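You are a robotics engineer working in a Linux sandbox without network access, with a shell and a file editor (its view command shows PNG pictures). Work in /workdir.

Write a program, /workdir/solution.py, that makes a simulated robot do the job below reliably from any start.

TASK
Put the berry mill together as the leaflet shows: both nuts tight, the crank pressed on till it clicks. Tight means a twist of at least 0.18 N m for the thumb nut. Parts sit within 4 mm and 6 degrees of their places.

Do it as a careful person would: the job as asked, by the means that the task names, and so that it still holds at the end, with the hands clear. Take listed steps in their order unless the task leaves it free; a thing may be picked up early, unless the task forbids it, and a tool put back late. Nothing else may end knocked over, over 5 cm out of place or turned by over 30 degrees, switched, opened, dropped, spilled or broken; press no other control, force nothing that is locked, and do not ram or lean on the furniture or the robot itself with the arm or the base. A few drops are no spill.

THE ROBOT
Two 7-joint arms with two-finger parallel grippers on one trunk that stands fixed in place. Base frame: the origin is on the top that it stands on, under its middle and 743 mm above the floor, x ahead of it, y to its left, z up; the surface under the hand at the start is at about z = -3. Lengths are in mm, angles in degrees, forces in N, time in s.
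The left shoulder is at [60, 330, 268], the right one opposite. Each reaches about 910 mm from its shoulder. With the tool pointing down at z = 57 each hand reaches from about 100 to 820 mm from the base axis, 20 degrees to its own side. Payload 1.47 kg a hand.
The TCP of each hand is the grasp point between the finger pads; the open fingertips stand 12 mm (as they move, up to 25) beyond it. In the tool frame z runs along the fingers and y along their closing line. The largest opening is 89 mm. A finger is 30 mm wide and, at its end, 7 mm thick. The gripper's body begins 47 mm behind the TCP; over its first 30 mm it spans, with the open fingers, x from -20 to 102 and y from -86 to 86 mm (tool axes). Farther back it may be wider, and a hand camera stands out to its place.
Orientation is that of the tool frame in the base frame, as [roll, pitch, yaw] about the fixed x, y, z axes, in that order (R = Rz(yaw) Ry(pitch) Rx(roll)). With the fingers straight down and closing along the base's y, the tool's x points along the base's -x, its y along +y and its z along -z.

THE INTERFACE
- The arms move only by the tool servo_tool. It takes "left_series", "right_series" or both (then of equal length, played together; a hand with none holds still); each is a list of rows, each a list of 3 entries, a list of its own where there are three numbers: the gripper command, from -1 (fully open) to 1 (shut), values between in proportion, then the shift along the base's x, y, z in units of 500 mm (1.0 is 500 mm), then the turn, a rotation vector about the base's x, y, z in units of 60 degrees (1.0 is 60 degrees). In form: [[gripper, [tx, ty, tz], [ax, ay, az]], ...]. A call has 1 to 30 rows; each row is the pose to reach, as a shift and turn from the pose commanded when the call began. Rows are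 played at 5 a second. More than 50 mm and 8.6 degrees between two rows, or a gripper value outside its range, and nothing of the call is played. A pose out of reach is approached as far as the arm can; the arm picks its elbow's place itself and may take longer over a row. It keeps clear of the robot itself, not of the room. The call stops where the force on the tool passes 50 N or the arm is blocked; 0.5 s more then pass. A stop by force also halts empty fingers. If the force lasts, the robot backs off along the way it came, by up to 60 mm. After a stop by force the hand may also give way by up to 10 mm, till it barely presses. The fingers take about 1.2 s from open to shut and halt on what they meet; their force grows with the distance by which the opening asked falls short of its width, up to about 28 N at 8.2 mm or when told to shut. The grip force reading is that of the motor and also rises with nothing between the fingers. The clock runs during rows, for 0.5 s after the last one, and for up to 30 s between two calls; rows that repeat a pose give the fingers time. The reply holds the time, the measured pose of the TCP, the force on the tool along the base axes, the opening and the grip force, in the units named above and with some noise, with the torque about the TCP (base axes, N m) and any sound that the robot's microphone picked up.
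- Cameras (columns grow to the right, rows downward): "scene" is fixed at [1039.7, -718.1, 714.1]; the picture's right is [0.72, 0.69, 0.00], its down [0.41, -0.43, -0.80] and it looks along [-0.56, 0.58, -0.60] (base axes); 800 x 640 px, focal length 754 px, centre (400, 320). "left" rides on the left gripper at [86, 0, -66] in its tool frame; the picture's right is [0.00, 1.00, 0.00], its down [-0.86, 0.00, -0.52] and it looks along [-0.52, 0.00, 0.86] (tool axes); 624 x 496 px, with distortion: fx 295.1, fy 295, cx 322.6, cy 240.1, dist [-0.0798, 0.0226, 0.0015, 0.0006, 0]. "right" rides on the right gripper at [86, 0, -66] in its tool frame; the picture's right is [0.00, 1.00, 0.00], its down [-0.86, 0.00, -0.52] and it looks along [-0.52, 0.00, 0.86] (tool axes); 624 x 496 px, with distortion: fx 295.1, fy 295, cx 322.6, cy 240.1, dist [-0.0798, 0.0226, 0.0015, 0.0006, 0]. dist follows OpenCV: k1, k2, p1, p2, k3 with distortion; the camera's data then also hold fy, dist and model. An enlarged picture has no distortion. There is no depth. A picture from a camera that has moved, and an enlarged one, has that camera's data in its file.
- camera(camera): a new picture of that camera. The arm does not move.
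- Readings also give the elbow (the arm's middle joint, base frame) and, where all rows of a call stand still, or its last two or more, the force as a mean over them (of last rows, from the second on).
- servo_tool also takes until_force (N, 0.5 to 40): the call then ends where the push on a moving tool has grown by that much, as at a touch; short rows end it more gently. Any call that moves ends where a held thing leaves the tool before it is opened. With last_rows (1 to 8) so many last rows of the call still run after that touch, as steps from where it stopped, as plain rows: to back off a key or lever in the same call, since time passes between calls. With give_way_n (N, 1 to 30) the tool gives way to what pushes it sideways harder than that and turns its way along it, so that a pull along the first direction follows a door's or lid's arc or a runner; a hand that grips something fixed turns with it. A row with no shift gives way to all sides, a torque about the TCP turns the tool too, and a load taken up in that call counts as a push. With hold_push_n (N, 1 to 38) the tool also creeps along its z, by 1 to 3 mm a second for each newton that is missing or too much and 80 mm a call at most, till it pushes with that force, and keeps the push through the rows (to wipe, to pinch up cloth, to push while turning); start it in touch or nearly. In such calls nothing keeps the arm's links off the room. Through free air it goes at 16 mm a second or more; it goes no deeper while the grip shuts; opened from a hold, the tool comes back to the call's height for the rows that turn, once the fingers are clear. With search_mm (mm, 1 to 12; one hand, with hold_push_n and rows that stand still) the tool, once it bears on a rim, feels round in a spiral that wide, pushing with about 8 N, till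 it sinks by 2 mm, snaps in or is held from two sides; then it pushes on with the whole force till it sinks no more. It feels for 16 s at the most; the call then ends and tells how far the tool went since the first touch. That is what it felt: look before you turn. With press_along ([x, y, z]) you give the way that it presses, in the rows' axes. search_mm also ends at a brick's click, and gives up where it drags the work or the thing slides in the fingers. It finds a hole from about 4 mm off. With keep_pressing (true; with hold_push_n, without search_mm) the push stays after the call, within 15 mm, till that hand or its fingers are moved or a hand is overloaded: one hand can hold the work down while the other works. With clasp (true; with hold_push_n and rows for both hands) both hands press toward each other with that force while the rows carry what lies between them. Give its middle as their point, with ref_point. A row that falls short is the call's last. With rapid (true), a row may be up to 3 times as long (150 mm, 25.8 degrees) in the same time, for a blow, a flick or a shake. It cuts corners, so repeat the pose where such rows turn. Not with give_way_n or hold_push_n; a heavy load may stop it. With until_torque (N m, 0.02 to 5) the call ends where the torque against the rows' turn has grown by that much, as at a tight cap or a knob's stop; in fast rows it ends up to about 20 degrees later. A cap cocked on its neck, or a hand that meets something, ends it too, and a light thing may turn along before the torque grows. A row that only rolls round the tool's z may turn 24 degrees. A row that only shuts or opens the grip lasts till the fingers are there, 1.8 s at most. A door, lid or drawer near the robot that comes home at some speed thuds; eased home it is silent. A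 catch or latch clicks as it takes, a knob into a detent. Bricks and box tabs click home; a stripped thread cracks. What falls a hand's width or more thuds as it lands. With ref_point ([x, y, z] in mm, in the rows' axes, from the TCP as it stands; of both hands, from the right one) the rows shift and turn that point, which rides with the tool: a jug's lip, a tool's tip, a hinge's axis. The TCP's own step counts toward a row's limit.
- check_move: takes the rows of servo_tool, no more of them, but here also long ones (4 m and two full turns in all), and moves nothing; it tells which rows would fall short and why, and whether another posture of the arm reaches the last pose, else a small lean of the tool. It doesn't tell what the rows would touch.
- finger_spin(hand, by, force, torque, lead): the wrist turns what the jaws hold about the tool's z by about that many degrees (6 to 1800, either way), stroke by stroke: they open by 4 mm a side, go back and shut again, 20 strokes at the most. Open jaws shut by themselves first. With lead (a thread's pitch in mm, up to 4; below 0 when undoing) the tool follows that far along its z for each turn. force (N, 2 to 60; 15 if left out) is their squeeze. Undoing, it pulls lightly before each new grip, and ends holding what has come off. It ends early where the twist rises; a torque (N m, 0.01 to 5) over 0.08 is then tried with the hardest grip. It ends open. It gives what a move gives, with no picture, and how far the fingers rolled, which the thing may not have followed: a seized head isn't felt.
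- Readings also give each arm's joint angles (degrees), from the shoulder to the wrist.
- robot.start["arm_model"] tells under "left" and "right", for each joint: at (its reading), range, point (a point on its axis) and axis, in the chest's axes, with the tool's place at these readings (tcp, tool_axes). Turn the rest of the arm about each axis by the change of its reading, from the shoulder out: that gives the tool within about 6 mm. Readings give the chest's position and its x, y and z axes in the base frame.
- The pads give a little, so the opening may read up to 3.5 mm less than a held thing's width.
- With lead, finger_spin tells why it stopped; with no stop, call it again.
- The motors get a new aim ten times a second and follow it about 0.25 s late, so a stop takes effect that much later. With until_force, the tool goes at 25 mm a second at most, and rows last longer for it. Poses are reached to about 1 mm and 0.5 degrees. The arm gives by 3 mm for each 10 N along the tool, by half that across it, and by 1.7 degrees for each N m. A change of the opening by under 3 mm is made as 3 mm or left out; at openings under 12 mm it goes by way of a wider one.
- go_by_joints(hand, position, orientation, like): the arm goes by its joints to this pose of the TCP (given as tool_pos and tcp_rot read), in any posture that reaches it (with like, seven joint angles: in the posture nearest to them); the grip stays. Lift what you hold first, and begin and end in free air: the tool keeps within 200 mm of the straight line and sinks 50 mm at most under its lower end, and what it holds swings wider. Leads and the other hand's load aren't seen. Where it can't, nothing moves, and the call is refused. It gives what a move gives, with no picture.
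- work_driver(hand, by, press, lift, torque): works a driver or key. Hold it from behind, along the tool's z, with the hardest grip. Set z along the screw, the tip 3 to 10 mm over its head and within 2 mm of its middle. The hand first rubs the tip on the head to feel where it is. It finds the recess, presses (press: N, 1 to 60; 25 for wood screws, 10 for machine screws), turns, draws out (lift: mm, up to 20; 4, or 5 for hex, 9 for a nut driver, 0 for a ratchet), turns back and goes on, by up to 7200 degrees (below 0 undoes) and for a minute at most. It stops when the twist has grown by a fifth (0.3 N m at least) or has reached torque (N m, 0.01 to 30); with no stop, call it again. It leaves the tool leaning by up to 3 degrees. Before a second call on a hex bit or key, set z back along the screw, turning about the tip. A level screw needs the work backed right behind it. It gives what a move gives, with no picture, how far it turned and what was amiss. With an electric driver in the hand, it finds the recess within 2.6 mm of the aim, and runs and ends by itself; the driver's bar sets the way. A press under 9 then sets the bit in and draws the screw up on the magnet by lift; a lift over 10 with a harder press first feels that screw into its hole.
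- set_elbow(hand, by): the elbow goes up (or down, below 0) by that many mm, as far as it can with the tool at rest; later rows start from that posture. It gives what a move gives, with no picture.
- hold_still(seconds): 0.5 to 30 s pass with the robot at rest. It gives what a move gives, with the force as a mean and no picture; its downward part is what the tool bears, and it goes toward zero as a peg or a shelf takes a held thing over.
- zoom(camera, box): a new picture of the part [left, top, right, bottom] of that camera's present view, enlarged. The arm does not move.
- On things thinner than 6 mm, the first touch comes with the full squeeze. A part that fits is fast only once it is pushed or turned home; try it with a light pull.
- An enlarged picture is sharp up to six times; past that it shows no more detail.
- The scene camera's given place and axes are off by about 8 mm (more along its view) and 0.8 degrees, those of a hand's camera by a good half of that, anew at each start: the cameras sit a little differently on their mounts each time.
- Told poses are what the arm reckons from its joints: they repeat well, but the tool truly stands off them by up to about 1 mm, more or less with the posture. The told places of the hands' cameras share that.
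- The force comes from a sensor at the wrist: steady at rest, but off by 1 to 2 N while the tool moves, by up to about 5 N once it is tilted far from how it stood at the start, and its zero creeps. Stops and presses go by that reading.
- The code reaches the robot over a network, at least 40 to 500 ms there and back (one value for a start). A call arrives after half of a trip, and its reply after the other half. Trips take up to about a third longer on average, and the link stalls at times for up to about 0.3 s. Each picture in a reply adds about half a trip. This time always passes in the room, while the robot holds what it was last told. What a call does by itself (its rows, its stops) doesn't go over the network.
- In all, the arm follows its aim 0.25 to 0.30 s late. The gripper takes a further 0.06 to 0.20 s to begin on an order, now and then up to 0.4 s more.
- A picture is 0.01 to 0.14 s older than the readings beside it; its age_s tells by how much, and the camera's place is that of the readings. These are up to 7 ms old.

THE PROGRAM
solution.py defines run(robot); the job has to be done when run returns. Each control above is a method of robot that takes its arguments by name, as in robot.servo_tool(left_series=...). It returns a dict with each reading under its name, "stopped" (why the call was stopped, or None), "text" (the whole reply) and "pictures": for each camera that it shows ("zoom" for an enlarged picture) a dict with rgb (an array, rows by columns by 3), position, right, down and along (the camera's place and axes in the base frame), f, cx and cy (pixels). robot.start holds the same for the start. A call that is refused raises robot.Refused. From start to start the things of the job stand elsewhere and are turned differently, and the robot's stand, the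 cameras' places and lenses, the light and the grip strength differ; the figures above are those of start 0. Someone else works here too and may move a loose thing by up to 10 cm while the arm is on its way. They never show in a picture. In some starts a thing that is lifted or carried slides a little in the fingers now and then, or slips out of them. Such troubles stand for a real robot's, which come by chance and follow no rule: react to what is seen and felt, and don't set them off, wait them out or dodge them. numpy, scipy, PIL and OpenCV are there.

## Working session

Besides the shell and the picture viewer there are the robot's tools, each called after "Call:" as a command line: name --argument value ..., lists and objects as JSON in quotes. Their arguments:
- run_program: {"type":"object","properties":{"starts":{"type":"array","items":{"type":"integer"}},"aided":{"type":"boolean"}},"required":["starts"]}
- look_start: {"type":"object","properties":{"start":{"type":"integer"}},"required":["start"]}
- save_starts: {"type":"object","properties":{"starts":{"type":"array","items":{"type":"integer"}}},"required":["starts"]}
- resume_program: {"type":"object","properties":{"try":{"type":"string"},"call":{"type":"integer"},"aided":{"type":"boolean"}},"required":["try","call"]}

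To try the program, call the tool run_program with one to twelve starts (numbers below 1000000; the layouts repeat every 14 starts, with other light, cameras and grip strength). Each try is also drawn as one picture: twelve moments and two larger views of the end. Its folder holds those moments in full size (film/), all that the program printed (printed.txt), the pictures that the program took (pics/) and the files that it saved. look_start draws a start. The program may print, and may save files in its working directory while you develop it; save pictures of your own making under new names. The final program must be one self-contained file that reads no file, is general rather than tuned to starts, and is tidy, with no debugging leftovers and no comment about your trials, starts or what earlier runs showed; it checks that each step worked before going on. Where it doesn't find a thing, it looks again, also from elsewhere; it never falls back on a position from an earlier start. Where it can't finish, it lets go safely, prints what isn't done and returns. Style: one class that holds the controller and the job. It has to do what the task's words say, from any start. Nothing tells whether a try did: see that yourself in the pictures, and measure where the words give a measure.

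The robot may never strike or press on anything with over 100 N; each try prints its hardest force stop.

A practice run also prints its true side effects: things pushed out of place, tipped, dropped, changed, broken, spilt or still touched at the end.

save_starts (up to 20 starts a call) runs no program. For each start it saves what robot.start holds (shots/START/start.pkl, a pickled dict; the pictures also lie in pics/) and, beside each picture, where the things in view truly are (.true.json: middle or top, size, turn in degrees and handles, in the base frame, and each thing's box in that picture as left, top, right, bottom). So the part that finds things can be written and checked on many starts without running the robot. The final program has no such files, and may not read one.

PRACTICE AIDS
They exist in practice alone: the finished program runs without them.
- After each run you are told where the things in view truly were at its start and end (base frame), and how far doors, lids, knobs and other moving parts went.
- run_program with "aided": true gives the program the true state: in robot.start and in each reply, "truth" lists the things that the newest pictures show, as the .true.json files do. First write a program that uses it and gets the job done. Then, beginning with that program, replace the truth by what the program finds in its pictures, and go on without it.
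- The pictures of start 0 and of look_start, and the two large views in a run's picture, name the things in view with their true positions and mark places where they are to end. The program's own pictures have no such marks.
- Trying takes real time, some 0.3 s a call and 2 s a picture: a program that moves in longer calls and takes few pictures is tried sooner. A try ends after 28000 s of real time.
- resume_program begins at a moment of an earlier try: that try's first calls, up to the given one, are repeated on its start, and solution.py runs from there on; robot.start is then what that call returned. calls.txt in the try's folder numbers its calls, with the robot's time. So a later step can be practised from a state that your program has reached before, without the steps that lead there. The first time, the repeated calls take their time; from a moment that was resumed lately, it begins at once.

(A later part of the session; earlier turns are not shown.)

```bash
cd /workdir && cat src/f_look.py
```

```text
    # ----------------------------------------------------------- looking

    def look(self, camera, target=None, radius=0.0):
        """An undistorted picture; with a target, enlarged to show that far around it."""
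        lens = self.robot.start["pictures"][camera]
        size = np.array(lens["rgb"].shape[1::-1])
        low, high = np.zeros(2), size
        if target is not None:
            local = apply(inverse(self.camera(camera)), target)
            slope = local[:2] / max(local[2], 1)
            spot = slope * (1 - 0.06 * min(slope @ slope, 2)) * lens["f"] + (lens["cx"], lens["cy"])
            half = size * np.clip(lens["f"] * radius / max(local[2], 1) / size[1], 0.1, 0.5)
            low = np.clip(spot - half, 0, size - 2 * half)
            high = low + 2 * half
        picture = self.call("zoom", camera=camera, box=[int(edge) for edge in (*low, *high)])["pictures"]["zoom"]
        robot = np.vstack([self.figure(hand, loaded=False) for hand in HANDS])
        view = make_view(camera, picture, self.mounts[camera], robot)
        if target is None and len(self.tints[camera]) < 7:
            tint = table_tint(view, self.table)
            self.tints[camera] += [] if tint is None else [tint]
        view.table = self.table_colour(camera)
        return view

    def look_at(self, hand, shape, place):
        return self.look(hand, apply(place, shape.middle), 1.2 * shape.radius + 50)

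    def camera(self, hand):
        return self.tool(hand) @ CAMERA_MOUNT @ self.mounts[hand]

    def table_colour(self, camera):
        return np.median(self.tints[camera] or sum(self.tints.values(), []), axis=0)

    def viewpoints(self, hand, target, distance, headings, dips, screens):
        """Free poses from which the hand's camera sees the target past the screens, the easiest first."""
        options = []
        for heading, dip in itertools.product(headings, dips):
            tool = looking_at(target, distance, heading, dip)
            eye = (tool @ CAMERA_MOUNT)[:3, 3]
            if (lowest(tool[None], self.gear(hand))[0] > self.floor
                    and cast(screens, eye, (target - eye)[None])[0][0] > 0.92):
                options.append(Record(chain=tool[None], opening=self.width(hand), cost=abs(dip - dips[0]) / 30))
        options = self.free_ways(hand, options, self.bodies(), 25)
        return sorted(options, key=lambda option: option.cost + self.effort(hand, option.joints[0]))

    def effort(self, hand, joints):
        return np.linalg.norm((joints - self.joints(hand)) * JOINT_WEIGHTS) / 150

    def go_to_see(self, hand, target, distance, headings=range(0, 360, 30), dips=STEEP_DIPS, screens=()):
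        """Brings the hand's camera to bear on the target; tells whether that could be done."""
        for option in self.viewpoints(hand, np.asarray(target, float), distance, headings, dips, screens)[:2]:
            self.make_way_for(hand)
            if self.travel(hand, option.joints[0], needed=False):
                return True
        return False

    def hand_facing(self, shape, place, others):
        """A hand whose camera has a clear, close view of the shape at the place as it stands, or None."""
        for hand in HANDS:
            ray = apply(place, shape.middle) - self.camera(hand)[:3, 3]
            if (np.linalg.norm(ray) < 480 and unit(ray)[2] < -0.7 and unit(ray) @ self.camera(hand)[:3, 2] > 0.75
                    and agreement(self.look_at(hand, shape, place), shape, place, others)[1] > 0.97):
                return hand
        return None

    def go_round(self, target, distance, dips, screens, hand=None):
        """Yields a hand that sees the target, each time from another side; one that is named first stays put."""
        used = []
        for _ in range(3):
            if used or hand is None:
                headings = [each for each in range(0, 360, 30) if all(abs(wrap(each - old)) > 55 for old in used)]
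                hands = sorted(HANDS, key=lambda each: (
                    np.linalg.norm(target - shoulder(each)) + 500 * self.parked(each)))
                hand = next((each for each in hands for more in (0, 60, 140)
                             if self.go_to_see(each, target, distance + more, headings, dips, screens)), None)
            if hand is None:
                return
            used.append(bearing(target - self.camera(hand)[:3, 3]))
            dips = LOW_DIPS
            yield hand

    def sweep(self, hand, spots):
        """Adds overviews of the table around the spots, given for the right hand."""
        for x, y in spots:
            if self.go_to_see(hand, (x, y * SIDE[hand], self.table), 480):
                self.views.append(self.look(hand))

    # ---------------------------------------------------------- the room

    def find_room(self, doubt):
        """Finds the leaflet, and the wall behind it, which is taken to be nearer by the doubt.
        The wrists turn for more views if need be."""
        things = self.bodies()[len(self.room):]
        for hand, angle in (*itertools.product(HANDS, (50, -100)), (None, 0)):
            score, place = find_leaflet(self.views, self.table, fixtures(self.table)[1:] + things)
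            if score > 4.2 or self.leaflet:
                break
            if hand is None:
                raise RuntimeError("the leaflet is not to be seen")
            self.glide(hand, self.aim[hand] @ turn(Z, angle))
            self.views += [self.look(hand), self.look("scene")]
        guesses = [place] if self.leaflet is None else [
            start @ shift(y=back) for start in (place, self.leaflet.place) for back in (0, -35, -70)]
        self.leaflet = max((fit_leaflet(self.views, guess, self.table, things) for guess in guesses),
                           key=lambda fit: fit.support)
        self.wall = find_table_end(self.views, self.leaflet.place, self.furniture()[1:])
        self.outline = table_outline(self.views, self.table)
        self.set_wall(-doubt)

    def furniture(self):
        return fixtures(self.table) + [(build(LEAFLET.solids, self.leaflet.scale), self.leaflet.place)]

    def toward_wall(self, balls):
        """How far the balls reach beyond the table's end; below 0 if they stay short of it."""
        return (apply(inverse(self.wall), balls[:, :3])[:, 1] + balls[:, 3]).max()

    def set_wall(self, front):
        """Takes the wall to begin so far beyond the table's end, but not where the arms stood at first."""
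        front = max(front, self.toward_wall(self.first_figure))
        self.room = self.furniture() + [(build([box((-3000, 3000), (front, 900), (-5, 2000), WHITE)]), self.wall)]
        for hand in HANDS:
            self.choose_rest(hand)

    # ------------------------------------------------------- calibrating

    def study_frame(self, hand):
        """Enlarged views of the frame from several sides and distances, and in several parts of the picture."""
        frame, studies = self.frame, []
        middle, facing = apply(frame.place, frame.shape.middle), bearing(frame.place[:3, 0])
        stands = [(35, 65, 250, 0), (125, 50, 330, 130), (215, 70, 450, -220), (305, 55, 260, 0)]
        spares = [(80, 70, 450, 200), (260, 70, 260, 0), (170, 60, 300, -100), (350, 60, 400, 150)]
        for number, (side, dip, distance, aside) in enumerate(stands + spares):
            if number >= len(stands) and len(studies) >= len(stands):
                break
            target = middle + apply(turn(Z, facing + side), (0, aside, 0))
            if self.go_to_see(hand, target, distance, facing + side + np.array([0, 20, -20, 45, -45]), (dip, 60, 45)):
                self.views.append(self.look(hand))
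                studies.append(self.look(hand, middle, 150))
        return studies

    def sightings(self, studies):
        """For each view that shows the frame well, where its corners lie in the picture."""
        frame, seen = self.frame, []
        for view in studies:
            turns = [spun(frame.shape, frame.place, yaw) for yaw in (-6, -3, 0, 3, 6)]
            rough = match([view], frame.shape, turns, 40, ())[1]
            ray = apply(rough, frame.shape.middle) - view.place[:3, 3]
            fits = [refine([view], frame.shape, start, (10, 10, 20, 1.5, 1.5, 3), reaches=WIDE_REACHES)
                    for start in [frame.place] + [moved(rough, share * ray) for share in (-0.04, 0, 0.04, 0.08)]]
            place, support = max(fits, key=lambda fit: fit[1])
            if support > 0.62:
                seen.append((view, project(view, apply(inverse(view.place) @ place, frame.shape.corners[::5]))))
        if not all(sum(view.camera == hand for view, _ in seen) >= 2 for hand in HANDS):
            raise RuntimeError("the frame was not seen well enough")
        return seen

    def calibrate(self, studies, post=None):
        """Finds the hand cameras' true mounts, the mill's scale and the table's height from views of the frame
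        and, once it has been felt, the height of its posts."""
        seen, start, corners = self.sightings(studies), self.frame.place, build(FRAME.solids).corners[::5]
        spreads = np.r_[30, 30, 10, 5, 0.05, np.tile((5, 5, 7, 0.6, 0.6, 0.6), 2)]

        def mount(numbers, hand):
            return nudge(numbers[5:].reshape(2, 6)[HANDS.index(hand)])

        def placed(numbers):
            return shift(*start[:2, 3]) @ shift(*numbers[:3]) @ turn(Z, bearing(start[:3, 0]) + numbers[3])

        def misses(numbers):
            scale = USUAL_SCALE + numbers[4]
            points = apply(placed(numbers), corners * scale)
            felt = 0.0 if post is None else numbers[2] + POST_HEIGHT * scale - post
            return np.concatenate([numbers / spreads / 2, np.full(20, 2 * felt)] + [
                (project(view, apply(inverse(view.told @ mount(numbers, view.camera)), points)) - spots).ravel() / 2
                for view, spots in seen])

        numbers = optimize.least_squares(misses, np.zeros(len(spreads)), loss="soft_l1", x_scale=spreads).x
        self.mounts.update({hand: mount(numbers, hand) for hand in HANDS})
        self.table, self.scale = numbers[2], USUAL_SCALE + numbers[4]
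        self.frame.place, self.frame.shape = placed(numbers), build(FRAME.solids, self.scale)
        for view in self.views + studies:
            view.place, view.table = view.told @ self.mounts[view.camera], self.table_colour(view.camera)

    def feel_post(self):
        """The height of the frame's posts, by a touch with the shut fingers."""
        tops = [self.frame.place @ self.sized(shift(x, y, POST_HEIGHT)) for x in (-62, 62) for y in (-43, 43)]
        touches = [top @ facing_down(heading) @ shift(z=-fingertip(0)) for top in tops for heading in range(0, 360, 45)]
        ways = [way for hand in HANDS for way in self.free_ways(hand, [
            Record(chain=np.array([moved(at, 75 * Z), moved(at, 28 * Z)]), opening=0.0, cost=2.0 * self.parked(hand))
            for at in touches], self.bodies())]
        hand = self.begin(cheapest(ways)).hand
        above = self.aim[hand]
        self.way_out[hand] = [above]
        self.glide(hand, moved(above, -45 * Z))
        touched = self.touch(hand, moved(above, -100 * Z), speed=8, force=4)
        height = self.unloaded(hand)[2, 3] - fingertip(0)
        self.withdraw(hand)
        self.set_grip(hand, WIDEST)
        if not touched or abs(height - POST_HEIGHT * self.scale) > 22:
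            raise RuntimeError("the frame's post was not where it was seen")
        return height

    # ------------------------------------------------------ finding things

    def add(self, kind, place, seat=None):
        self.things.append(Record(kind=kind, shape=build(kind.solids, self.scale), place=place, seat=seat,
                                  seats=None, grip=None, hold=None, lost=False, tried=[]))
        return self.things[-1]

    def place_at(self, thing, place):
        """Notes a thing's new place; what sits in the frame goes with it."""
        thing.place, thing.lost = place, False
        for part in self.mill() if thing is self.frame else ():
            part.place, part.lost = place @ self.sized(part.seat), False

    def right_way_round(self, kind, views, place):
        """Some things look nearly the same turned about; their marks tell which way they lie."""
        if not kind.marks:
            return place
        marks, shape = build(kind.marks, self.scale), build(kind.solids, self.scale)

        def marked(each):
            suits, shown = np.array([agreement(view, marks, each, [(shape, each)]) for view in views]).T
            return support_of(views, marks, each, [(shape, each)]) + (suits - 0.5) @ shown / (shown.sum() + 0.01)

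        return max((place, settle(views, shape, place @ turn(Z, 180), (), 3.0).place), key=marked)

    def candidates(self, kind, view, spot, level, faces, masks):
        """Fits of such a thing to the view, near the spot and lying on each of the faces, the best first."""
        shape, fits = build(kind.solids, self.scale), []
        for down, flips in faces:
            score, place = search([view], kind, shape, down, level, spot, masks)
            if score > 0.25:
                fit = settle([view], shape, place, self.scenery())
                fits.append(Record(rating=fit.rating * score ** 0.3, place=fit.place, flips=flips))
        return by_evidence([view], shape, fits)

    def guesses(self, kind, faces, refuted=()):
        """Places where the overviews show something like a thing of the kind, one for each spot, the best first."""
        shape, others, found = build(kind.solids, self.scale), self.scenery(), []
        level = self.table + shape.middle[2] - shape.corners[:, 2].min()
        for spot in likely_spots(self.views, shape, others, (400, 0, level), 800):
            room = body_gaps(spot[None, None], [0.0], others)[0]
            if (len(found) < 7 and inside(self.outline, spot) > 0 and room > 6
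                    and all(np.linalg.norm(spot - each) > 20 for each in refuted)):
                found.append(best_of(fit for view in nearest_views(self.views, spot, others)
                                     for fit in self.candidates(kind, view, spot, self.table, faces, others)))
                found[-1].rating *= min(1, 0.4 + room / 40)
        return [fit.place for fit in sorted(found, key=lambda fit: -fit.rating) if fit.rating > 0]

    def guesses_on_mill(self, kind):
        """Places on top of the mill where the overviews show the colour of a part of the kind."""
        shape = build(kind.solids, self.scale)
        place = resting(shape, kind.faces[0][0], 0, self.frame.place[:3, 3], self.table + MILL_TOP * self.scale)
        middle, masks = apply(place, shape.middle), lookalikes(shape, self.scenery())
        spots = likely_spots(self.views, shape, masks, middle, 80, (TABLE, RED, WOOD))
        return [moved(place, spot - middle) for spot in spots[:2] if np.abs(spot - middle).max() < 70]

    def examine(self, kind, guess, disturbed):
        """Fits such a thing to a close view of a guessed place; to views from two sides if it may lie anyhow."""
        shape, others, views, fits = build(kind.solids, self.scale), self.scenery(), [], []
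        middle, level = apply(guess, shape.middle), bottom(shape, guess)
        masks = lookalikes(shape, others) if disturbed else others
        facing = self.hand_facing(shape, guess, others)
        for hand in self.go_round(middle, 240 + shape.radius, STEEP_DIPS, others, facing):
            views.append(self.look_at(hand, shape, fits[0].place if fits else guess))
            if fits:
                fits = by_evidence(views, shape, [perch(views, shape, fit.place, others) for fit in fits])
                break
            fits = [fit for fit in self.candidates(kind, views[0], middle, level, kind.faces, masks)
                    if fit.rating > 0.12 and inside(self.outline, apply(fit.place, shape.middle)) > -20]
            doubt = disturbed or any(fit.flips and fit.evidence > 0.9 * fits[0].evidence for fit in fits)
            if not fits or fits[0].rating > SURE and not doubt:
                break
        best = best_of(fits[:1])
        if best.rating > FAIRLY_SURE:
            best.place = self.right_way_round(kind, views, best.place)
        return best

    def find(self, kind, last=None, thoroughly=True):
        """The place of a thing of the kind that is not yet known, or that is lost since it was at the last place.
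        A thorough search takes new overviews if need be."""
        shape, disturbed = build(kind.solids, self.scale), last is not None
        sweeps = [(hand, [last[:2, 3] * (1, SIDE[hand])]) for hand in sorted(HANDS, key=self.parked) if disturbed]
        sweeps += [(hand, spots) for spots in (OVERVIEWS, FURTHER_OVERVIEWS) for hand in HANDS if thoroughly]
        fits, refuted = [], []
        for hand, spots in [(None, [])] + sweeps:
            self.sweep(hand, spots)
            faces = [face for face in kind.faces if disturbed or hand or not face[1]]
            guesses = self.guesses(kind, faces, refuted)[:3]
            refuted += [apply(guess, shape.middle) for guess in guesses]
            if disturbed and hand is None:
                guesses[1:1] = [last, *(self.guesses_on_mill(kind) if kind.seats else ())]
            for guess in guesses:
                fits.append(self.examine(kind, guess, disturbed))
                if fits[-1].rating > SURE:
                    return fits[-1].place
            if hand and best_of(fits).rating > FAIRLY_SURE:
                return best_of(fits).place
        raise RuntimeError(f"the {kind.name} is not to be seen")

    def find_part(self, kind, thoroughly=True):
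        place = self.find(kind, thoroughly=thoroughly)
        for part, offset in IN_CRADLE if kind is FULL_CRADLE else [(kind, np.eye(4))]:
            self.add(part, place @ self.sized(offset))

    def find_again(self, thing):
        """Looks for a thing that is not where it was believed to be."""
        last = thing.place
        if thing.seats and np.linalg.norm((last - self.frame.place)[:2, 3]) < 110:
            self.check_seat(thing)
            if not thing.lost:
                return
        sought = thing.kind
        if thing is self.frame:
            sought = kind("frame", [Record(corners=apply(part.seat, each.corners), stuff=each.stuff, smooth=each.smooth)
                                    for part in self.mill() for each in part.kind.solids])
            for part in self.mill():
                part.lost = True
        self.views = [self.look(camera) for camera in CAMERAS]
        place = self.find(sought, last)
        if thing is self.frame and apart(place, last)[1] > 90:
            place = place @ turn(Z, 180)
        self.place_at(thing, place)

    def look_around(self):
        self.views = [self.look(camera) for camera in CAMERAS[::-1]]
        self.find_room(doubt=25)
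        for hand in HANDS[::-1]:
            self.sweep(hand, OVERVIEWS)
        self.find_room(doubt=15)

    def survey(self):
        """Finds the room, the frame and the loose parts, and calibrates the cameras on the way."""
        self.persist(self.look_around, attempts=2)
        self.floor = 150.0
        self.frame = self.add(FRAME, np.eye(4), seat=np.eye(4))
        self.persist(self.measure_mill, attempts=4)
        self.find_room(doubt=8)
        missing = [HOPPER, PAN, FULL_CRADLE, CRANK, CAP, CAP, NUT, NUT]
        for kind in list(missing):
            with contextlib.suppress(*self.mishaps):
                self.find_part(kind, thoroughly=False)
                missing.remove(kind)
        for kind in missing:
            self.persist(self.find_part, kind, attempts=2)
        self.views, self.floor = [], self.table + 105

    def measure_mill(self):
        """Finds the frame and takes from it the mill's scale, the table's height and the cameras' mounts."""
        self.frame.lost, self.frame.seat = True, None
        try:
            guesses = self.guesses(FRAME, FRAME.faces)
            if not guesses:
                raise RuntimeError("the frame is not to be seen")
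            self.frame.place, self.frame.lost = guesses[0], False
            studies = [view for hand in sorted(HANDS, key=self.parked) for view in self.study_frame(hand)]
            self.calibrate(studies)
            self.frame.place = self.right_way_round(FRAME, studies, self.frame.place)
            self.calibrate(studies, self.feel_post())
        except RuntimeError:
            self.views = [self.look("scene")]
            for hand in HANDS:
                self.sweep(hand, OVERVIEWS + FURTHER_OVERVIEWS)
            raise
        finally:
            self.frame.lost, self.frame.seat = False, np.eye(4)

    # --------------------------------------------------- keeping track

    def sight(self, hand, thing, spread):
        """Puts a thing's place right by a close view, unless it is hidden; breaks off if it is not there."""
        view, others = self.look_at(hand, thing.shape, thing.place), self.scenery(thing)
        shown = agreement(view, thing.shape, thing.place, others)[1]
        fit = track([view], thing.shape, thing.place, others, spread)
        if shown > 0.2 and fit.rating < STILL_THERE:
            self.miss(thing, "is not where it was")
        if shown > 0.2 or shown > 0.08 and fit.rating > SURE:
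            self.place_at(thing, fit.place)

    def check_neighbours(self, hand):
        """Breaks off if a loose thing in view has left its place."""
        view = self.look(hand)
        for thing in self.loose():
            if thing is not self.load[hand]:
                suits, shown = agreement(view, thing.shape, thing.place, self.scenery(thing))
                if shown > 0.8 and suits < 0.25:
                    self.miss(thing, "has been moved")

    def check_hold(self, hand):
        """Sees how the part lies in the fingers now; breaks off if it is gone."""
        thing, tool = self.load[hand], self.tool(hand)
        view, others = self.look_at(hand, thing.shape, thing.place), self.scenery(thing)
        pads = tool @ shift(z=fingertip(self.width(hand)) - 8)
        starts = [pads @ slip @ inverse(pads) @ thing.place for slip in SLIPS]
        starts += [moved(thing.place, sag * (tool[2, 1] * tool[:3, 1] - Z)) for sag in (12, 18)]
        fits = [refine([view], thing.shape, start, (3, 0.6, 3, 0.7, 4, 0.7), others, WIDE_REACHES[1:], pads)
                for start in starts]
        fits = [(place, support * suitability([view], thing.shape, place, others)) for place, support in fits]
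        place, rating = max(fits, key=lambda fit: (
            fit[1] + 0.1 * (fit is fits[0]) - sum(apart(fit[0], thing.place)) / 150))
        rolled = thing.grip in CRANK.grips and support_of(  # the handle is round, so only the arm shows a roll
            [view], build(CRANK_ARM, self.scale), place, others + [(thing.shape, place)]) < 0.5
        if rolled or rating < STILL_THERE:
            self.feel_hold(hand)
            raise RuntimeError(f"the {thing.kind.name} lies askew in the fingers")
        thing.place, thing.hold = place, inverse(tool) @ place

    def note_seated(self, thing):
        thing.seat = inverse(self.frame.place) @ thing.place
        thing.seat[:3, 3] /= self.scale

    def check_seat(self, thing, hand=None):
        """Tells whether a part sits in a seat that it was meant for, and notes where it is or that it is lost."""
        frame, kind, shape, views = self.frame, thing.kind, thing.shape, []
        thing.seat, thing.lost = None, True
        meant = frame.place @ self.sized(thing.seats[len(thing.seats) // 2])
        outward = unit(np.subtract(*kind.way[-2:])) * kind.play[:3]
        for camera in self.go_round(apply(meant, kind.grips[0].tips * self.scale), 230, LOW_DIPS, self.scenery(), hand):
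            views.append(self.look_at(camera, shape, meant))
            fit = track(views, frame.shape, frame.place, self.scenery(frame), 2.0)
            if fit.rating > SURE:
                self.place_at(frame, fit.place)
            others = self.scenery(thing)
            goal = max((frame.place @ self.sized(seat) for seat in thing.seats), key=lambda goal: sum(
                np.prod(agreement(view, shape, goal, others)) for view in views))
            snug = [refine(views, shape, goal @ pose(share * outward), kind.play, others, WIDE_REACHES[2:], goal)
                    for share in (0, 0.4, 0.8)]
            free = [refine(views, shape, moved(goal, lift * Z), (4, 4, 4, 5, 5, 5), others, WIDE_REACHES)
                    for lift in (0, 10, 20)]
            place, support = max(snug + [(place, support - 0.1) for place, support in free], key=lambda fit: fit[1])
            thing.lost = support * suitability(views, shape, place, others) < FAIRLY_SURE
            if not thing.lost:
                thing.place, off = place, gap(np.eye(4), inverse(goal) @ place)
                if (abs(off) < np.maximum(kind.play, kind.blur)).all():
                    thing.place = goal @ nudge(np.clip(off, -kind.play, kind.play))
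                    self.note_seated(thing)
                    return True
        return False
```

```bash
cd /workdir && cat t117.py; cat src/x_top.py; cat src/a_head.py
```

```text
exec(open('t109.py').read())
import re
part=int(sys.argv[1]);i=0;out=[]
for f in sorted(glob.glob('runs/063*/dev.txt')):
    far=0
    for l in open(f):
        k=re.match(r'examine #(\d+) ([a-z ]+) ([0-9.]+) err \[(.*?)\]',l)
        if not k or k[2]=='frame': continue
        e=np.linalg.norm(np.array(k[4].split(),float))
        if e>60:
            if float(k[3])<.22: continue
            far+=1
            if far>8: continue
        i+=1
        if i%2!=part: continue
        A=rec(f[5:-8],int(k[1])-1);D=rec(f[5:-8],int(k[1]))
        if A.raw['call']==D.raw['call']: continue
        t=time.time();fit=tumble([A.v,D.v],D.shape,D.after,D.oth);c=apply(fit.place,D.shape.middle);T=min(D.T,key=lambda t:np.linalg.norm(c-t['centre']))
        print(f[14:18],k[1],k[2],k[3],'e%.0f'%e,'-> %.2f e%.1f'%(fit.rating,np.linalg.norm(err(D,fit.place))),'tilt %.0f/%d'%(np.degrees(np.arccos(fit.place[2,2])),T['tilt']),'%.1fs'%(time.time()-t),flush=True)

class Log(Log):
    def press_on(s,c): pass
    def insert(s,h,seats):
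        t=s.load[h];s.dropped=getattr(s,'dropped',[])
        if t.kind.name not in s.dropped and t.kind in (PAN,LONG_ROLLER,CAP,NUT,HOPPER):
            s.dropped.append(t.kind.name);rng=np.random.default_rng(int(abs(s.aim[h][0,3])*10))
            spot=apply(s.frame.place,np.r_[rng.uniform(-28,28,2),0]);ways=[]
            for yaw in range(0,360,15):
                p=resting(t.shape,-Z,yaw,spot,s.table+(150 if t.kind is not NUT else 160))@inverse(t.hold)
                ways.append(Record(chain=np.array([moved(p,40*Z),p]),opening=s.width(h)+10,cost=rng.uniform(0,1)))
            ways=s.free_ways(h,ways,s.bodies())
            if ways:
                w=s.begin(ways);s.glide(h,w.chain[1],until_force=5)
                print('CHAOS',t.kind.name);s.load[h]=None;s.set_grip(h,min(s.width(h)+14,89));s.glide(h,w.chain[0]);t.place=moved(t.place,np.r_[rng.uniform(-30,30,2),0]);s.miss(t,'was dropped')
        return super().insert(h,seats)
"""Puts the berry mill together in the leaflet's order: pan, rollers, caps, nuts, hopper, crank.

The things are found by fitting models of them to the hand cameras' pictures. Grips and postures are chosen so that
the arms keep clear of the room. Each part is led into its seat by sight and touch, and is checked there.

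Lengths are in mm, angles in degrees, forces in N. A pose is a 4x4 matrix.
"""
import contextlib
import itertools
from types import SimpleNamespace

import cv2
import numpy as np
from scipy import ndimage, optimize
from scipy.sparse import csgraph
from scipy.spatial.transform import Rotation

HANDS = ("left", "right")
X, Y, Z = np.eye(3)
Record = type("Record", (SimpleNamespace,), {"__eq__": object.__eq__, "__ne__": object.__ne__,
                                             "__hash__": object.__hash__})  # compared by identity


# ------------------------------------------------------------------ poses

def pose(position=(0, 0, 0), rotation=np.eye(3)):
    result = np.eye(4)
    result[:3, :3], result[:3, 3] = rotation, position
    return result


def shift(x=0.0, y=0.0, z=0.0):
    return pose((x, y, z))


def turn(axis, angle):
    return pose(rotation=Rotation.from_rotvec(np.radians(angle) * np.asarray(axis, float)).as_matrix())


def nudge(step):
    """The pose given by a shift and a rotation vector, six numbers."""
    return pose(step[:3], Rotation.from_rotvec(step[3:], degrees=True).as_matrix())


def inverse(p):
    return pose(-p[:3, :3].T @ p[:3, 3], p[:3, :3].T)


def apply(p, points):
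    return np.asarray(points, float) @ p[:3, :3].T + p[:3, 3]


def unit(v):
    return v / np.maximum(np.linalg.norm(v, axis=-1, keepdims=True), 1e-9)


def bearing(v):
    return float(np.degrees(np.arctan2(v[1], v[0])))


def wrap(angle):
    return (angle + 180) % 360 - 180


def gap(a, b):
    """Shift and rotation vector, in the outer axes, that lead from pose a to pose b."""
    spin = Rotation.from_matrix(b[:3, :3] @ a[:3, :3].T).as_rotvec(degrees=True)
    return np.r_[b[:3, 3] - a[:3, 3], spin]


def apart(a, b):
    """Distance and angle between two poses."""
    step = gap(a, b)
    return np.linalg.norm(step[:3]), np.linalg.norm(step[3:])


def blend(a, b, share):
    step = gap(a, b) * share
    return pose(a[:3, 3] + step[:3], nudge(step)[:3, :3] @ a[:3, :3])


def moved(p, offset):
    """The pose shifted along the outer axes."""
    return pose(offset) @ p
```

```bash
cd /workdir && sed -n 340,459p src/e_see.py
```

```text
    A black top may gleam like steel."""
    origin = view.place[:3, 3]
    middle = apply(place, shape.middle)
    rays = plan_grid((0, 0, 0), 20, shape.radius / 18) @ across(middle - origin) + middle - origin
    depth, normals, stuff, owner = cast([(shape, place)], origin, rays)
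    rays, depth, normals, stuff = (array[owner == 0] for array in (rays, depth, normals, stuff))
    local = (rays * depth[:, None]) @ view.place[:3, :3]
    shown = in_sight(view, local) & (cast(others, origin, rays)[0] > 0.9999 * depth)
    if not shown.any():
        return 0.0, 0.0
    spots, upward = project(view, local[shown]), normals[shown, 2]
    suits = likeness(view, spots)
    suits[:, BLACK] = np.maximum(suits[:, BLACK], 0.7 * suits[:, STEEL] * (upward > 0.9))
    suits = np.max([suits, 0.8 * likeness(view, spots, SHADE),
                    0.8 * likeness(view, spots, BOUNCE) * (upward[:, None] < 0.1)], axis=0)
    return suits[np.arange(len(spots)), stuff[shown]].mean(), shown.mean()


def nearest_views(views, spot, bodies):
    """The two views that show the spot largest, those of the hands before the fixed camera's."""
    clear = [view for view in views if in_sight(view, apply(inverse(view.place), [spot]), 8)[0]
             and cast(bodies, view.place[:3, 3], (spot - view.place[:3, 3])[None])[0][0] > 1]
    return sorted(clear, key=lambda view: (view.camera not in HANDS, np.linalg.norm(spot - view.place[:3, 3])))[:2]


def suitability(views, shape, place, others):
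    """How well the colours suit the shape at the place, over all that the views show of it."""
    suits, shown = np.array([agreement(view, shape, place, others) for view in views]).T
    return (suits @ shown) / (shown.sum() + 0.01)


def settle(views, shape, place, others, spread=6.0, level=True):
    """Fits a thing to the views that show it best: how well it suits, and its place.
    A level thing keeps its height and its tilt."""
    middle = apply(place, shape.middle)
    worth = np.array([agreement(view, shape, place, others)[1] * view.f / np.linalg.norm(middle - view.place[:3, 3])
                      * (1.0 if view.camera in HANDS else 0.2) for view in views])
    views = [views[i] for i in np.argsort(-worth)[:4] if worth[i] > 0.3 * worth.max()]
    if not views:
        return Record(rating=0.0, place=place)
    reaches = [reach for reach in WIDE_REACHES if reach <= max(worth.max() * spread * 1.5, 4)] + [2]
    spreads = (spread, spread, 0.3, 0.2, 0.2, spread) if level else np.full(6, spread)
    place, support = refine(views, shape, place, spreads, others, reaches)
    return Record(rating=support * suitability(views, shape, place, others), place=place)


def by_evidence(views, shape, fits):
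    """Fits of a thing on its different faces, the likeliest first: more edges at stake weigh more."""
    for fit in fits:
        edges = sum(len(edge_points(view, shape, inverse(view.place) @ fit.place, ())[0]) for view in views)
        fit.evidence = fit.rating * edges ** 0.35
    return sorted(fits, key=lambda fit: -fit.evidence)


def best_of(fits, margin=0.0):
    """The best of the fits; the first, unless another beats it by the margin."""
    fits = list(fits)
    return max(fits, key=lambda fit: fit.rating + margin * (fit is fits[0]), default=Record(rating=0.0, place=None))


def track(views, shape, place, others, spread):
    """Fits a thing near the place where it was; where that suits poorly, also from places round about."""
    fit = settle(views, shape, place, others, spread)
    offsets = circle(5, sides=6) if fit.rating < 0.6 else ()
    return best_of([fit] + [settle(views, shape, moved(place, (x, y, 0)), others, spread) for x, y in offsets], 0.1)


def lodge(views, shape, place, others, spread=10.0, level=False):
    """Fits a thing that lies among the others; a fit that sinks into them counts for less."""
    fit = settle(views, shape, place, others, spread, level)
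    fit.rating *= max(1 - 2 * np.mean(body_gaps(apply(fit.place, skin(shape))[:, None], [0.0], others) < -1), 0)
    return fit


def perch(views, shape, place, others):
    """Fits a thing that the first view shows at the place, but that may lie higher and askew on something."""
    ray = views[0].place[:3, 3] - apply(place, shape.middle)
    fits = [lodge(views, shape, moved(place, lift * ray / ray[2]), others) for lift in (3, 10, 18, 30)]
    fits.append(lodge(views, shape, best_of(fits).place, others))
    return best_of([lodge(views, shape, place, others, 6.0, level=True)] + fits, 0.12)


def tumble(views, shape, place, others, count=400):
    """Fits a thing that is near the place but may lie any way up: many trial poses are each jiggled
    till they lie within the thing's colour in all the views, and the best are then fitted by the edges."""
    random, points = np.random.default_rng(0), skin(shape, shape.radius / 2) - shape.middle
    points = np.vstack([0.93 * points, 0.5 * points[::3]])
    maps = [likeness(view, np.dstack(np.indices(view.size // 2)) * 2.0)[..., shape.stuff[0]] for view in views]

    def within(trials):
        clouds = points @ Rotation.from_quat(trials[:, 3:]).inv().as_matrix() + trials[:, None, :3]
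        spots = [project(view, apply(inverse(view.place), clouds)).T / 2 for view in views]
        return sum(ndimage.map_coordinates(each, at, order=1).mean(0) for each, at in zip(maps, spots))

    trials = np.c_[np.tile(apply(place, shape.middle), (count, 1)), unit(random.normal(size=(count, 4)))]
    scores = within(trials)
    for size in np.geomspace(0.3, 0.02, 60):
        jiggled = trials + random.normal(0, size, trials.shape) * np.repeat((shape.radius + 10, 0.5), (3, 4))
        new = within(jiggled)
        trials[new > scores], scores = jiggled[new > scores], np.maximum(new, scores)
    starts = [pose(each[:3], Rotation.from_quat(each[3:]).as_matrix()) @ pose(-shape.middle)
              for each in trials[np.argsort(-scores)[:40]]]
    return best_of(lodge(views, shape, start, others, 6.0) for start in starts)


def fit_leaflet(views, guess, table, others):
    """The leaflet's place and scale, by its edges, and their support."""
    foot = moved(guess, (0, 0, table - guess[2, 3])) @ shift(y=-96)

    def placed(numbers):
        return foot @ shift(*numbers[:2]) @ turn(Z, numbers[2]) @ shift(y=96 * (1 + numbers[3]))

    def model(numbers, view):
        local = inverse(view.place) @ placed(numbers)
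        return pose(local[:3, 3] / (1 + numbers[3]), local[:3, :3])

    numbers, support = fit_edges(views, build(LEAFLET.solids[:1]), model, (10, 10, 3, 0.04), others, (12, 9, 6, 4, 3))
    return Record(place=placed(numbers), scale=1 + numbers[3], support=support)
```

```bash
cd /workdir && cat src/h_handle.py
```

```text
    # ---------------------------------------------------------- planning
    # A way is a chain of tool poses with an opening and a cost; a way that works also has a hand and postures.

    def sized(self, p):
        """A pose given in the parts' nominal sizes, at this mill's scale."""
        return pose(p[:3, 3] * self.scale, p[:3, :3])

    def hold_of(self, grip, twin=0):
        """The tool's pose in the part's frame for a grip."""
        back = fingertip(grip.width * self.scale) * grip.rotation[:, 2]
        return turn(Z, twin) @ pose(grip.tips * self.scale - back, grip.rotation)

    def grip_in_use(self, thing):
        """The grip as the part now lies in the fingers."""
        tips = inverse(thing.hold) @ shift(z=fingertip(thing.grip.width * self.scale))
        return Record(rotation=tips[:3, :3], tips=tips[:3, 3] / self.scale, width=thing.grip.width, cost=0.0)

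    def spread(self, grip, play):
        return min(grip.width * self.scale + play, WIDEST)

    def hand_gaps(self, chains, opening, bodies, enough=10.0):
        """The room that the gripper has to spare along each chain."""
        balls = hand_balls(opening)
        gaps = body_gaps(carried(chains.reshape(-1, 4, 4), balls), 1.1 * balls[:, 3] - 0.35, bodies, enough)
        return gaps.reshape(len(chains), -1).min(1)

    def free_ways(self, hand, ways, bodies, least=0.5, partner=None):
        """Those of the ways that the hand can follow with `least` room to spare, the cheapest first."""
        clear = []
        for opening in {way.opening for way in ways}:
            some = [way for way in ways if way.opening == opening]
            chains = np.array([way.chain for way in some])
            stretch = np.linalg.norm(chains[..., :3, 3] - WRIST * chains[..., :3, 2] - shoulder(hand), axis=2).max(1)
            near = np.flatnonzero((stretch < FULL_STRETCH) & (chains[..., 2, 2].max(1) < 0.3))
            for i, room in zip(near, self.hand_gaps(chains[near], opening, bodies, least + 8) if len(near) else ()):
                if room > least:
                    lean, cramp = 1 + chains[i, :, 2, 2].max(), np.clip(150 - chains[i, :, 0, 3].min(), 0, 120)
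                    some[i].cost += (least + 8 - room) / 16 + 2.5 * lean + cramp / 40
                    for barred in self.out_of_reach[hand]:
                        unlike = np.linalg.norm((chains[i] - barred) * (60, 60, 60, 1), axis=(1, 2)).min()
                        some[i].cost += max(4 - unlike / 15, 0)
                    clear.append(some[i])
        if not clear:
            return []
        costs, postures = self.postures(hand, np.array([way.chain for way in clear]), bodies, partner)
        for way, cost, joints in zip(clear, costs, postures):
            way.cost, way.joints, way.hand = way.cost + cost, joints, hand
        return cheapest(way for way in clear if np.isfinite(way.cost))

    def ways_to_take(self, hand, thing, place, grips, without=(), after=()):
        """Ways to the thing at a place and off with it: as the hand came, or out of the frame as the part went in."""
        kind, ways = thing.kind, []
        local = inverse(self.frame.place) @ place
        in_frame = ((np.abs(apply(local, thing.shape.corners)[:, :2] / self.scale) < (97, 72)).all(1).any()
                    and abs(local[2, 3] / self.scale - kind.seats[0][2, 3]) < 25)
        exits = np.subtract(kind.way[-2::-1], kind.way[-1]) @ self.frame.place[:3, :3].T
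        for grip, twin in itertools.product(grips, kind.twins):
            at = place @ self.hold_of(grip, twin)
            cost = grip.cost + 0.7 * thing.tried.count(grip) + 0.3 * self.parked(hand)
            for play, back, extra in ((26, 120, 0.0), (12, 120, 0.7), (12, 80, 2.0)):
                start = moved(at @ shift(z=-back), back * max(0.8 + at[2, 2], 0) * Z)
                chain = [start, at @ shift(z=-60), at @ shift(z=-25), at] + [at @ move for move in after]
                chain += [moved(at, offset) for offset in exits] if in_frame else [moved(at, 20 * Z), start]
                ways.append(Record(thing=thing, grip=grip, chain=np.array(chain),
                                   opening=self.spread(grip, play), cost=cost + extra))
        return self.free_ways(hand, ways, self.bodies(thing, *without) + [(thing.shape, place)])

    def ways_to_put(self, hand, kind, grips, paths, bodies, after=(), least=0.5):
        """Ways to lead a part along one of the paths, each with its `places`, and to let go of it there."""
        ways = []
        for grip, twin in itertools.product(grips, kind.twins):
            hold = self.hold_of(grip, twin)
            for path in paths:
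                chain = path.places @ hold
                chain = np.concatenate([chain, chain[-1] @ np.array([*after, shift(z=-60)])])
                ways.append(Record(path=path, grip=grip, twin=twin, chain=chain, opening=self.spread(grip, 5),
                                   cost=path.cost))
        return self.free_ways(hand, ways, bodies, least)

    def ways_to_fit(self, thing, seats, mill, around, hands=HANDS, grips=None):
        """Ways to set the part into one of the seats; `mill` and `around` are bodies, the frame the first."""
        kind, points, paths = thing.kind, skin(thing.shape), []
        columns, radii = np.vstack([column(hand) for hand in HANDS]), np.zeros(len(points))
        for seat in seats:
            places = np.array([mill[0][1] @ self.sized(shift(*offset) @ seat) for offset in kind.way])
            room = ball_gaps(carried(places, points), radii, columns[:, :3], columns[:, 3]).min() - 2 * ARM_MARGIN
            if room > 0 and body_gaps(carried(places, points), radii, around[1:]).min() > 4:
                paths.append(Record(seat=seat, places=places, cost=apart(seat, np.eye(4))[1] / 60 + tightness(room)))
        return cheapest(way for hand in hands for way in self.ways_to_put(
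            hand, kind, grips or kind.grips, paths, mill + around, kind.after, -1.5 if grips else 0.5))

    def ways_to_fit_now(self, thing, seats, without=(), **choice):
        return self.ways_to_fit(thing, seats, solid(self.mill()), self.bodies(thing, *self.mill(), *without), **choice)

    def ways_to_fetch(self, thing, place, puts):
        """Ways to take the thing at a place with a hand and a grip that suit one of the ways to put it."""
        ways = []
        for hand in HANDS:
            costs = {put.grip: put.cost for put in puts[::-1] if put.hand == hand}
            for way in self.ways_to_take(hand, thing, place, costs):
                way.cost += costs[way.grip]
                ways.append(way)
        return cheapest(ways)

    def flips(self, thing):
        """How often the thing has to be turned over before it lies as it should."""
        return min(thing.kind.faces, key=lambda face: min(
            (thing.place @ turn(Z, twin))[2, :3] @ face[0] for twin in thing.kind.twins))[1]

    def free_spots(self, thing):
        """Spots on the table with room for the thing, out of the work's way; near and roomy ones first."""
        spots = plan_grid((400, 0, self.table + 12), 9, 45.0)
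        spots = spots[[inside(self.outline, spot) > thing.shape.radius + 30 for spot in spots]]
        gaps = body_gaps(spots[:, None], [thing.shape.radius], self.bodies(thing)[1:], 70.0)
        wanted = (gaps > 18) & (body_gaps(spots[:, None], [thing.shape.radius], self.keep_clear) > 0)
        costs = (np.linalg.norm(spots - thing.place[:3, 3], axis=1) / 300 - gaps / 35
                 + np.linalg.norm(spots - (400, 0, 0), axis=1) / 200)
        return spots[wanted][np.argsort(costs[wanted])]

    def ways_to_pinch(self, thing, place):
        return cheapest(way for hand in HANDS for way in self.ways_to_take(hand, thing, place, thing.kind.pinches))

    def ways_to_lay(self, thing, takes, down):
        """Yields ways to lay the thing on its side `down` with one of the takes' grips, each with its `take`."""
        kind, bodies = thing.kind, self.bodies(thing)
        takes = {(take.hand, take.grip): take for take in takes[::-1]}
        handy = sorted(takes.values(), key=lambda take: take.cost - 4 * max(
            self.hold_of(take.grip, twin)[:3, 2] @ down for twin in kind.twins))
        for spot in self.free_spots(thing)[:45]:
            goals = [resting(thing.shape, down, yaw, spot, self.table)
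                     for yaw in np.arange(0, 360 / len(kind.twins) if abs(down[2]) == 1 else 360, 30)]
            paths = [Record(goal=goal, places=np.array([moved(goal, lift * Z) for lift in (110, 50, 3)]), cost=0.0)
                     for goal in goals]
            ways = [way for hand in HANDS for way in self.ways_to_put(
                hand, kind, [take.grip for take in handy if take.hand == hand][:12], paths, bodies)]
            for way in ways:
                way.take = takes[way.hand, way.grip]
                way.cost += way.take.cost
            yield from cheapest({way.path: way for way in cheapest(ways)[::-1]}.values())

    def way_to_lay(self, thing, takes, puts=None, most_flips=2):
        """A way to lay the thing on the table with one of the takes' grips, or None.
        With puts, it has to lie so that it can be turned over further, or picked up for one of them."""
        def leads_on(place, flips):
            if flips:
                return self.way_to_lay(thing, self.ways_to_pinch(thing, place), None, flips - 1)
            return any(fetch.cost < 9 for fetch in self.ways_to_fetch(thing, place, puts))

        for down, flips in sorted(thing.kind.faces, key=lambda face: face[1]):
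            ways = self.ways_to_lay(thing, takes, down) if flips <= most_flips else ()
            for way in itertools.islice(ways, 20 if flips else None):
                if not puts or leads_on(way.path.goal, flips):
                    return way
        return None

    def ways_to_press(self, site, bodies, hub=84.0):
        """Ways for one hand's shut fingers to the crank's hub, each with a `brace` for the other hand opposite."""
        def ways(hand, x, partner):
            side, found = np.sign(x), []
            for lean, tilt in itertools.product((*FAN, 60, -60), (0, 20, 40)):
                at = (site @ self.sized(shift(x, -21, 99.6)) @ turn(X, lean) @ shift(14 * side)
                      @ facing_down(90 + 90 * side, tilt) @ shift(15, 0, (2 if tilt else 9) - fingertip(0)))
                found.append(Record(chain=np.array([at @ shift(z=-90), at]), opening=0.0, cost=tilt / 40))
            return self.free_ways(hand, found, bodies, partner=partner)

        pushes = []
        for hand in HANDS:
            for push in ways(hand, hub + 27, column(other(hand)))[:3]:
                for brace in ways(other(hand), -80, self.figure(hand, push.joints[-1]))[:1]:
                    push.brace, push.cost = brace, max(push.cost, brace.cost)
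                    pushes.append(push)
        return cheapest(pushes)

    # ----------------------------------------------- taking and putting

    def follow(self, way, slack):
        """Shifts a way onto its thing as that is seen now; breaks off if it has moved too far for that."""
        before = way.thing.place
        self.sight(way.hand, way.thing, slack)
        if max(apart(before, way.thing.place)) > 2 * slack:
            raise RuntimeError(f"the {way.thing.kind.name} has been moved")
        way.chain = way.thing.place @ inverse(before) @ way.chain

    def reach_for(self, way):
        """From the start of a way, closes the fingers on its thing."""
        hand, thing = way.hand, way.thing
        self.check_neighbours(hand)
        self.follow(way, 7.0)
        self.way_out[hand] = [way.chain[0]]
        self.glide(hand, way.chain[1])
        self.follow(way, 3.0)
        self.way_out[hand] = [way.chain[1], way.chain[0]]
        stopped = self.glide(hand, way.chain[3], until_force=8)
        if stopped or apart(self.tool(hand), way.chain[3])[0] > 4:
            self.out_of_reach[hand].append(way.chain[3])
            thing.lost = stopped not in (None, FALLS_SHORT)
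            raise RuntimeError(f"the open fingers do not get round the {thing.kind.name}")
        self.follow(way, 2.5)
        self.set_grip(hand, 0)
        thing.tried.append(way.grip)
        if not -4.5 < self.width(hand) - way.grip.width * self.scale < 2.5:
            self.set_grip(hand, way.opening)
            self.miss(thing, "is not between the fingers as it should be")

    def take(self, ways):
        """Picks up a part by one of the ways; returns the hand."""
        way = self.begin(ways)
        hand, thing = way.hand, way.thing
        self.reach_for(way)
        thing.grip, thing.hold = way.grip, inverse(self.hold_of(way.grip))
        self.load[hand], self.way_out[hand] = thing, list(way.chain[4:])
        if self.glide(hand, way.chain[4], until_force=9) not in (None, FALLS_SHORT):
            self.release(hand)
            if thing.kind is NUT and thing.seats:
                self.note_seated(thing)
            raise RuntimeError(f"the {thing.kind.name} is stuck")
        self.withdraw(hand)
        self.check_hold(hand)
        return hand

    def release(self, hand):
        """Opens the fingers as far as there is room and draws them off the part."""
        thing, chain = self.load[hand], np.array([[self.aim[hand], self.aim[hand] @ shift(z=-25)]])
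        roomy = [play for play in (16, 10) if self.hand_gaps(chain, self.spread(thing.grip, play), self.bodies()) > 1]
        self.load[hand], self.way_out[hand] = None, [self.aim[hand] @ shift(z=-60)]
        self.set_grip(hand, self.spread(thing.grip, max(roomy, default=5)))
        self.withdraw(hand)

    def lay(self, way):
        """Sets the held part on the table."""
        hand, thing = self.begin([way]).hand, self.load[way.hand]
        goal = way.path.goal @ turn(Z, way.twin)
        at = goal @ inverse(thing.hold)
        self.way_out[hand] = [way.chain[0]]
        self.glide(hand, moved(at, 60 * Z))
        if not self.touch(hand, moved(at, 8 * Z), force=4):
            self.touch(hand, moved(at, -5 * Z), speed=12)
        self.release(hand)
        thing.place = goal
        self.sight(hand, thing, 6.0)

    def set_down(self, hand):
        """Frees a hand of what it holds."""
        thing = self.load[hand]
        self.feel_hold(hand)
        way = self.way_to_lay(thing, [Record(hand=hand, grip=self.grip_in_use(thing), cost=0.0),
                                      Record(hand=hand, grip=thing.grip, cost=5.0)])
        if way is None:
            raise RuntimeError(f"there is no place to set the {thing.kind.name} down")
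        self.lay(way)

    def lower(self, hand):
        """Where no better way is left: lowers what the hand holds till it rests on something, and lets go."""
        if self.load[hand]:
            self.touch(hand, moved(self.aim[hand], (self.table - self.aim[hand][2, 3]) * Z), force=4)
            self.release(hand)

    def relay(self, thing, puts=None):
        """Lays a loose thing in a better place or on a better side; tells whether there is a way to do that."""
        flips, takes = self.flips(thing), self.ways_to_pinch(thing, thing.place)
        for most_flips in range(max(flips - 1, 0), flips + 1):
            way = (puts and self.way_to_lay(thing, takes, puts, most_flips)
                   or self.way_to_lay(thing, takes, None, most_flips))
            if way:
                self.take([way.take])
                self.lay(way)
                return True
        return False

    def pulls_into_the_open(self, thing):
        """Level shifts that the thing is free to make, each with a cost; those toward room and the middle first."""
        middle, points = apply(thing.place, thing.shape.middle), apply(thing.place, skin(thing.shape)) + 2 * Z
        pulls = np.c_[circle(60, sides=16), np.zeros(16)]
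        room = np.array([body_gaps(points + share * pulls[:, None], np.zeros(len(points)), self.bodies(thing)[1:], 60.0)
                         for share in (0, 0.15, 0.4, 0.7, 1)])
        costs = np.linalg.norm(middle + pulls - (400, 0, 0), axis=1) / 40 - room[-1] / 10
        return [(pulls[i], costs[i]) for i in np.argsort(costs)
                if room[:, i].min() > min(room[0, i], 0) - 1 and inside(self.outline, middle + pulls[i]) > 40]

    def draw_out(self, thing):
        """Draws a thing that the fingers cannot get round toward the open, with their tips on its top."""
        eye = apply(thing.place, thing.shape.middle) + 2000 * Z
        rays = plan_grid((0, 0, -2000), 3, thing.shape.radius / 6)
        depth, normals, _, _ = cast(solid([thing]), eye, rays)
        tops = sorted((eye + depth[:, None] * rays)[normals[:, 2] > 0.9],
                      key=lambda top: np.linalg.norm((top - eye)[:2]) - 2 * top[2])
        ways, pulls = [], self.pulls_into_the_open(thing)[:4]
        for hand in HANDS:
            options = []
            for top, heading, tilt, (pull, cost) in itertools.product(tops[:2], range(0, 360, 30), (0, 20, 40), pulls):
                at = moved(facing_down(heading, tilt) @ shift(-12 * (tilt > 0), 0, -fingertip(0)), top + 4 * Z)
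                chain = [moved(at, step) for step in (100 * Z, 20 * Z, 0 * Z, pull, pull + 80 * Z)]
                options.append(Record(chain=np.array(chain), opening=0.0, cost=cost + tilt / 10, pull=pull))
            ways += self.free_ways(hand, options, self.bodies())
        way = self.begin(cheapest(ways))
        self.way_out[way.hand] = [way.chain[0]]
        self.glide(way.hand, way.chain[1])
        if self.touch(way.hand, moved(way.chain[2], -12 * Z), speed=12):
            self.glide(way.hand, moved(self.aim[way.hand], way.pull), speed=25, hold_push_n=8, press_along=[0, 0, -1])
            self.way_out[way.hand] = [moved(self.aim[way.hand], 80 * Z)]
        self.withdraw(way.hand)
```

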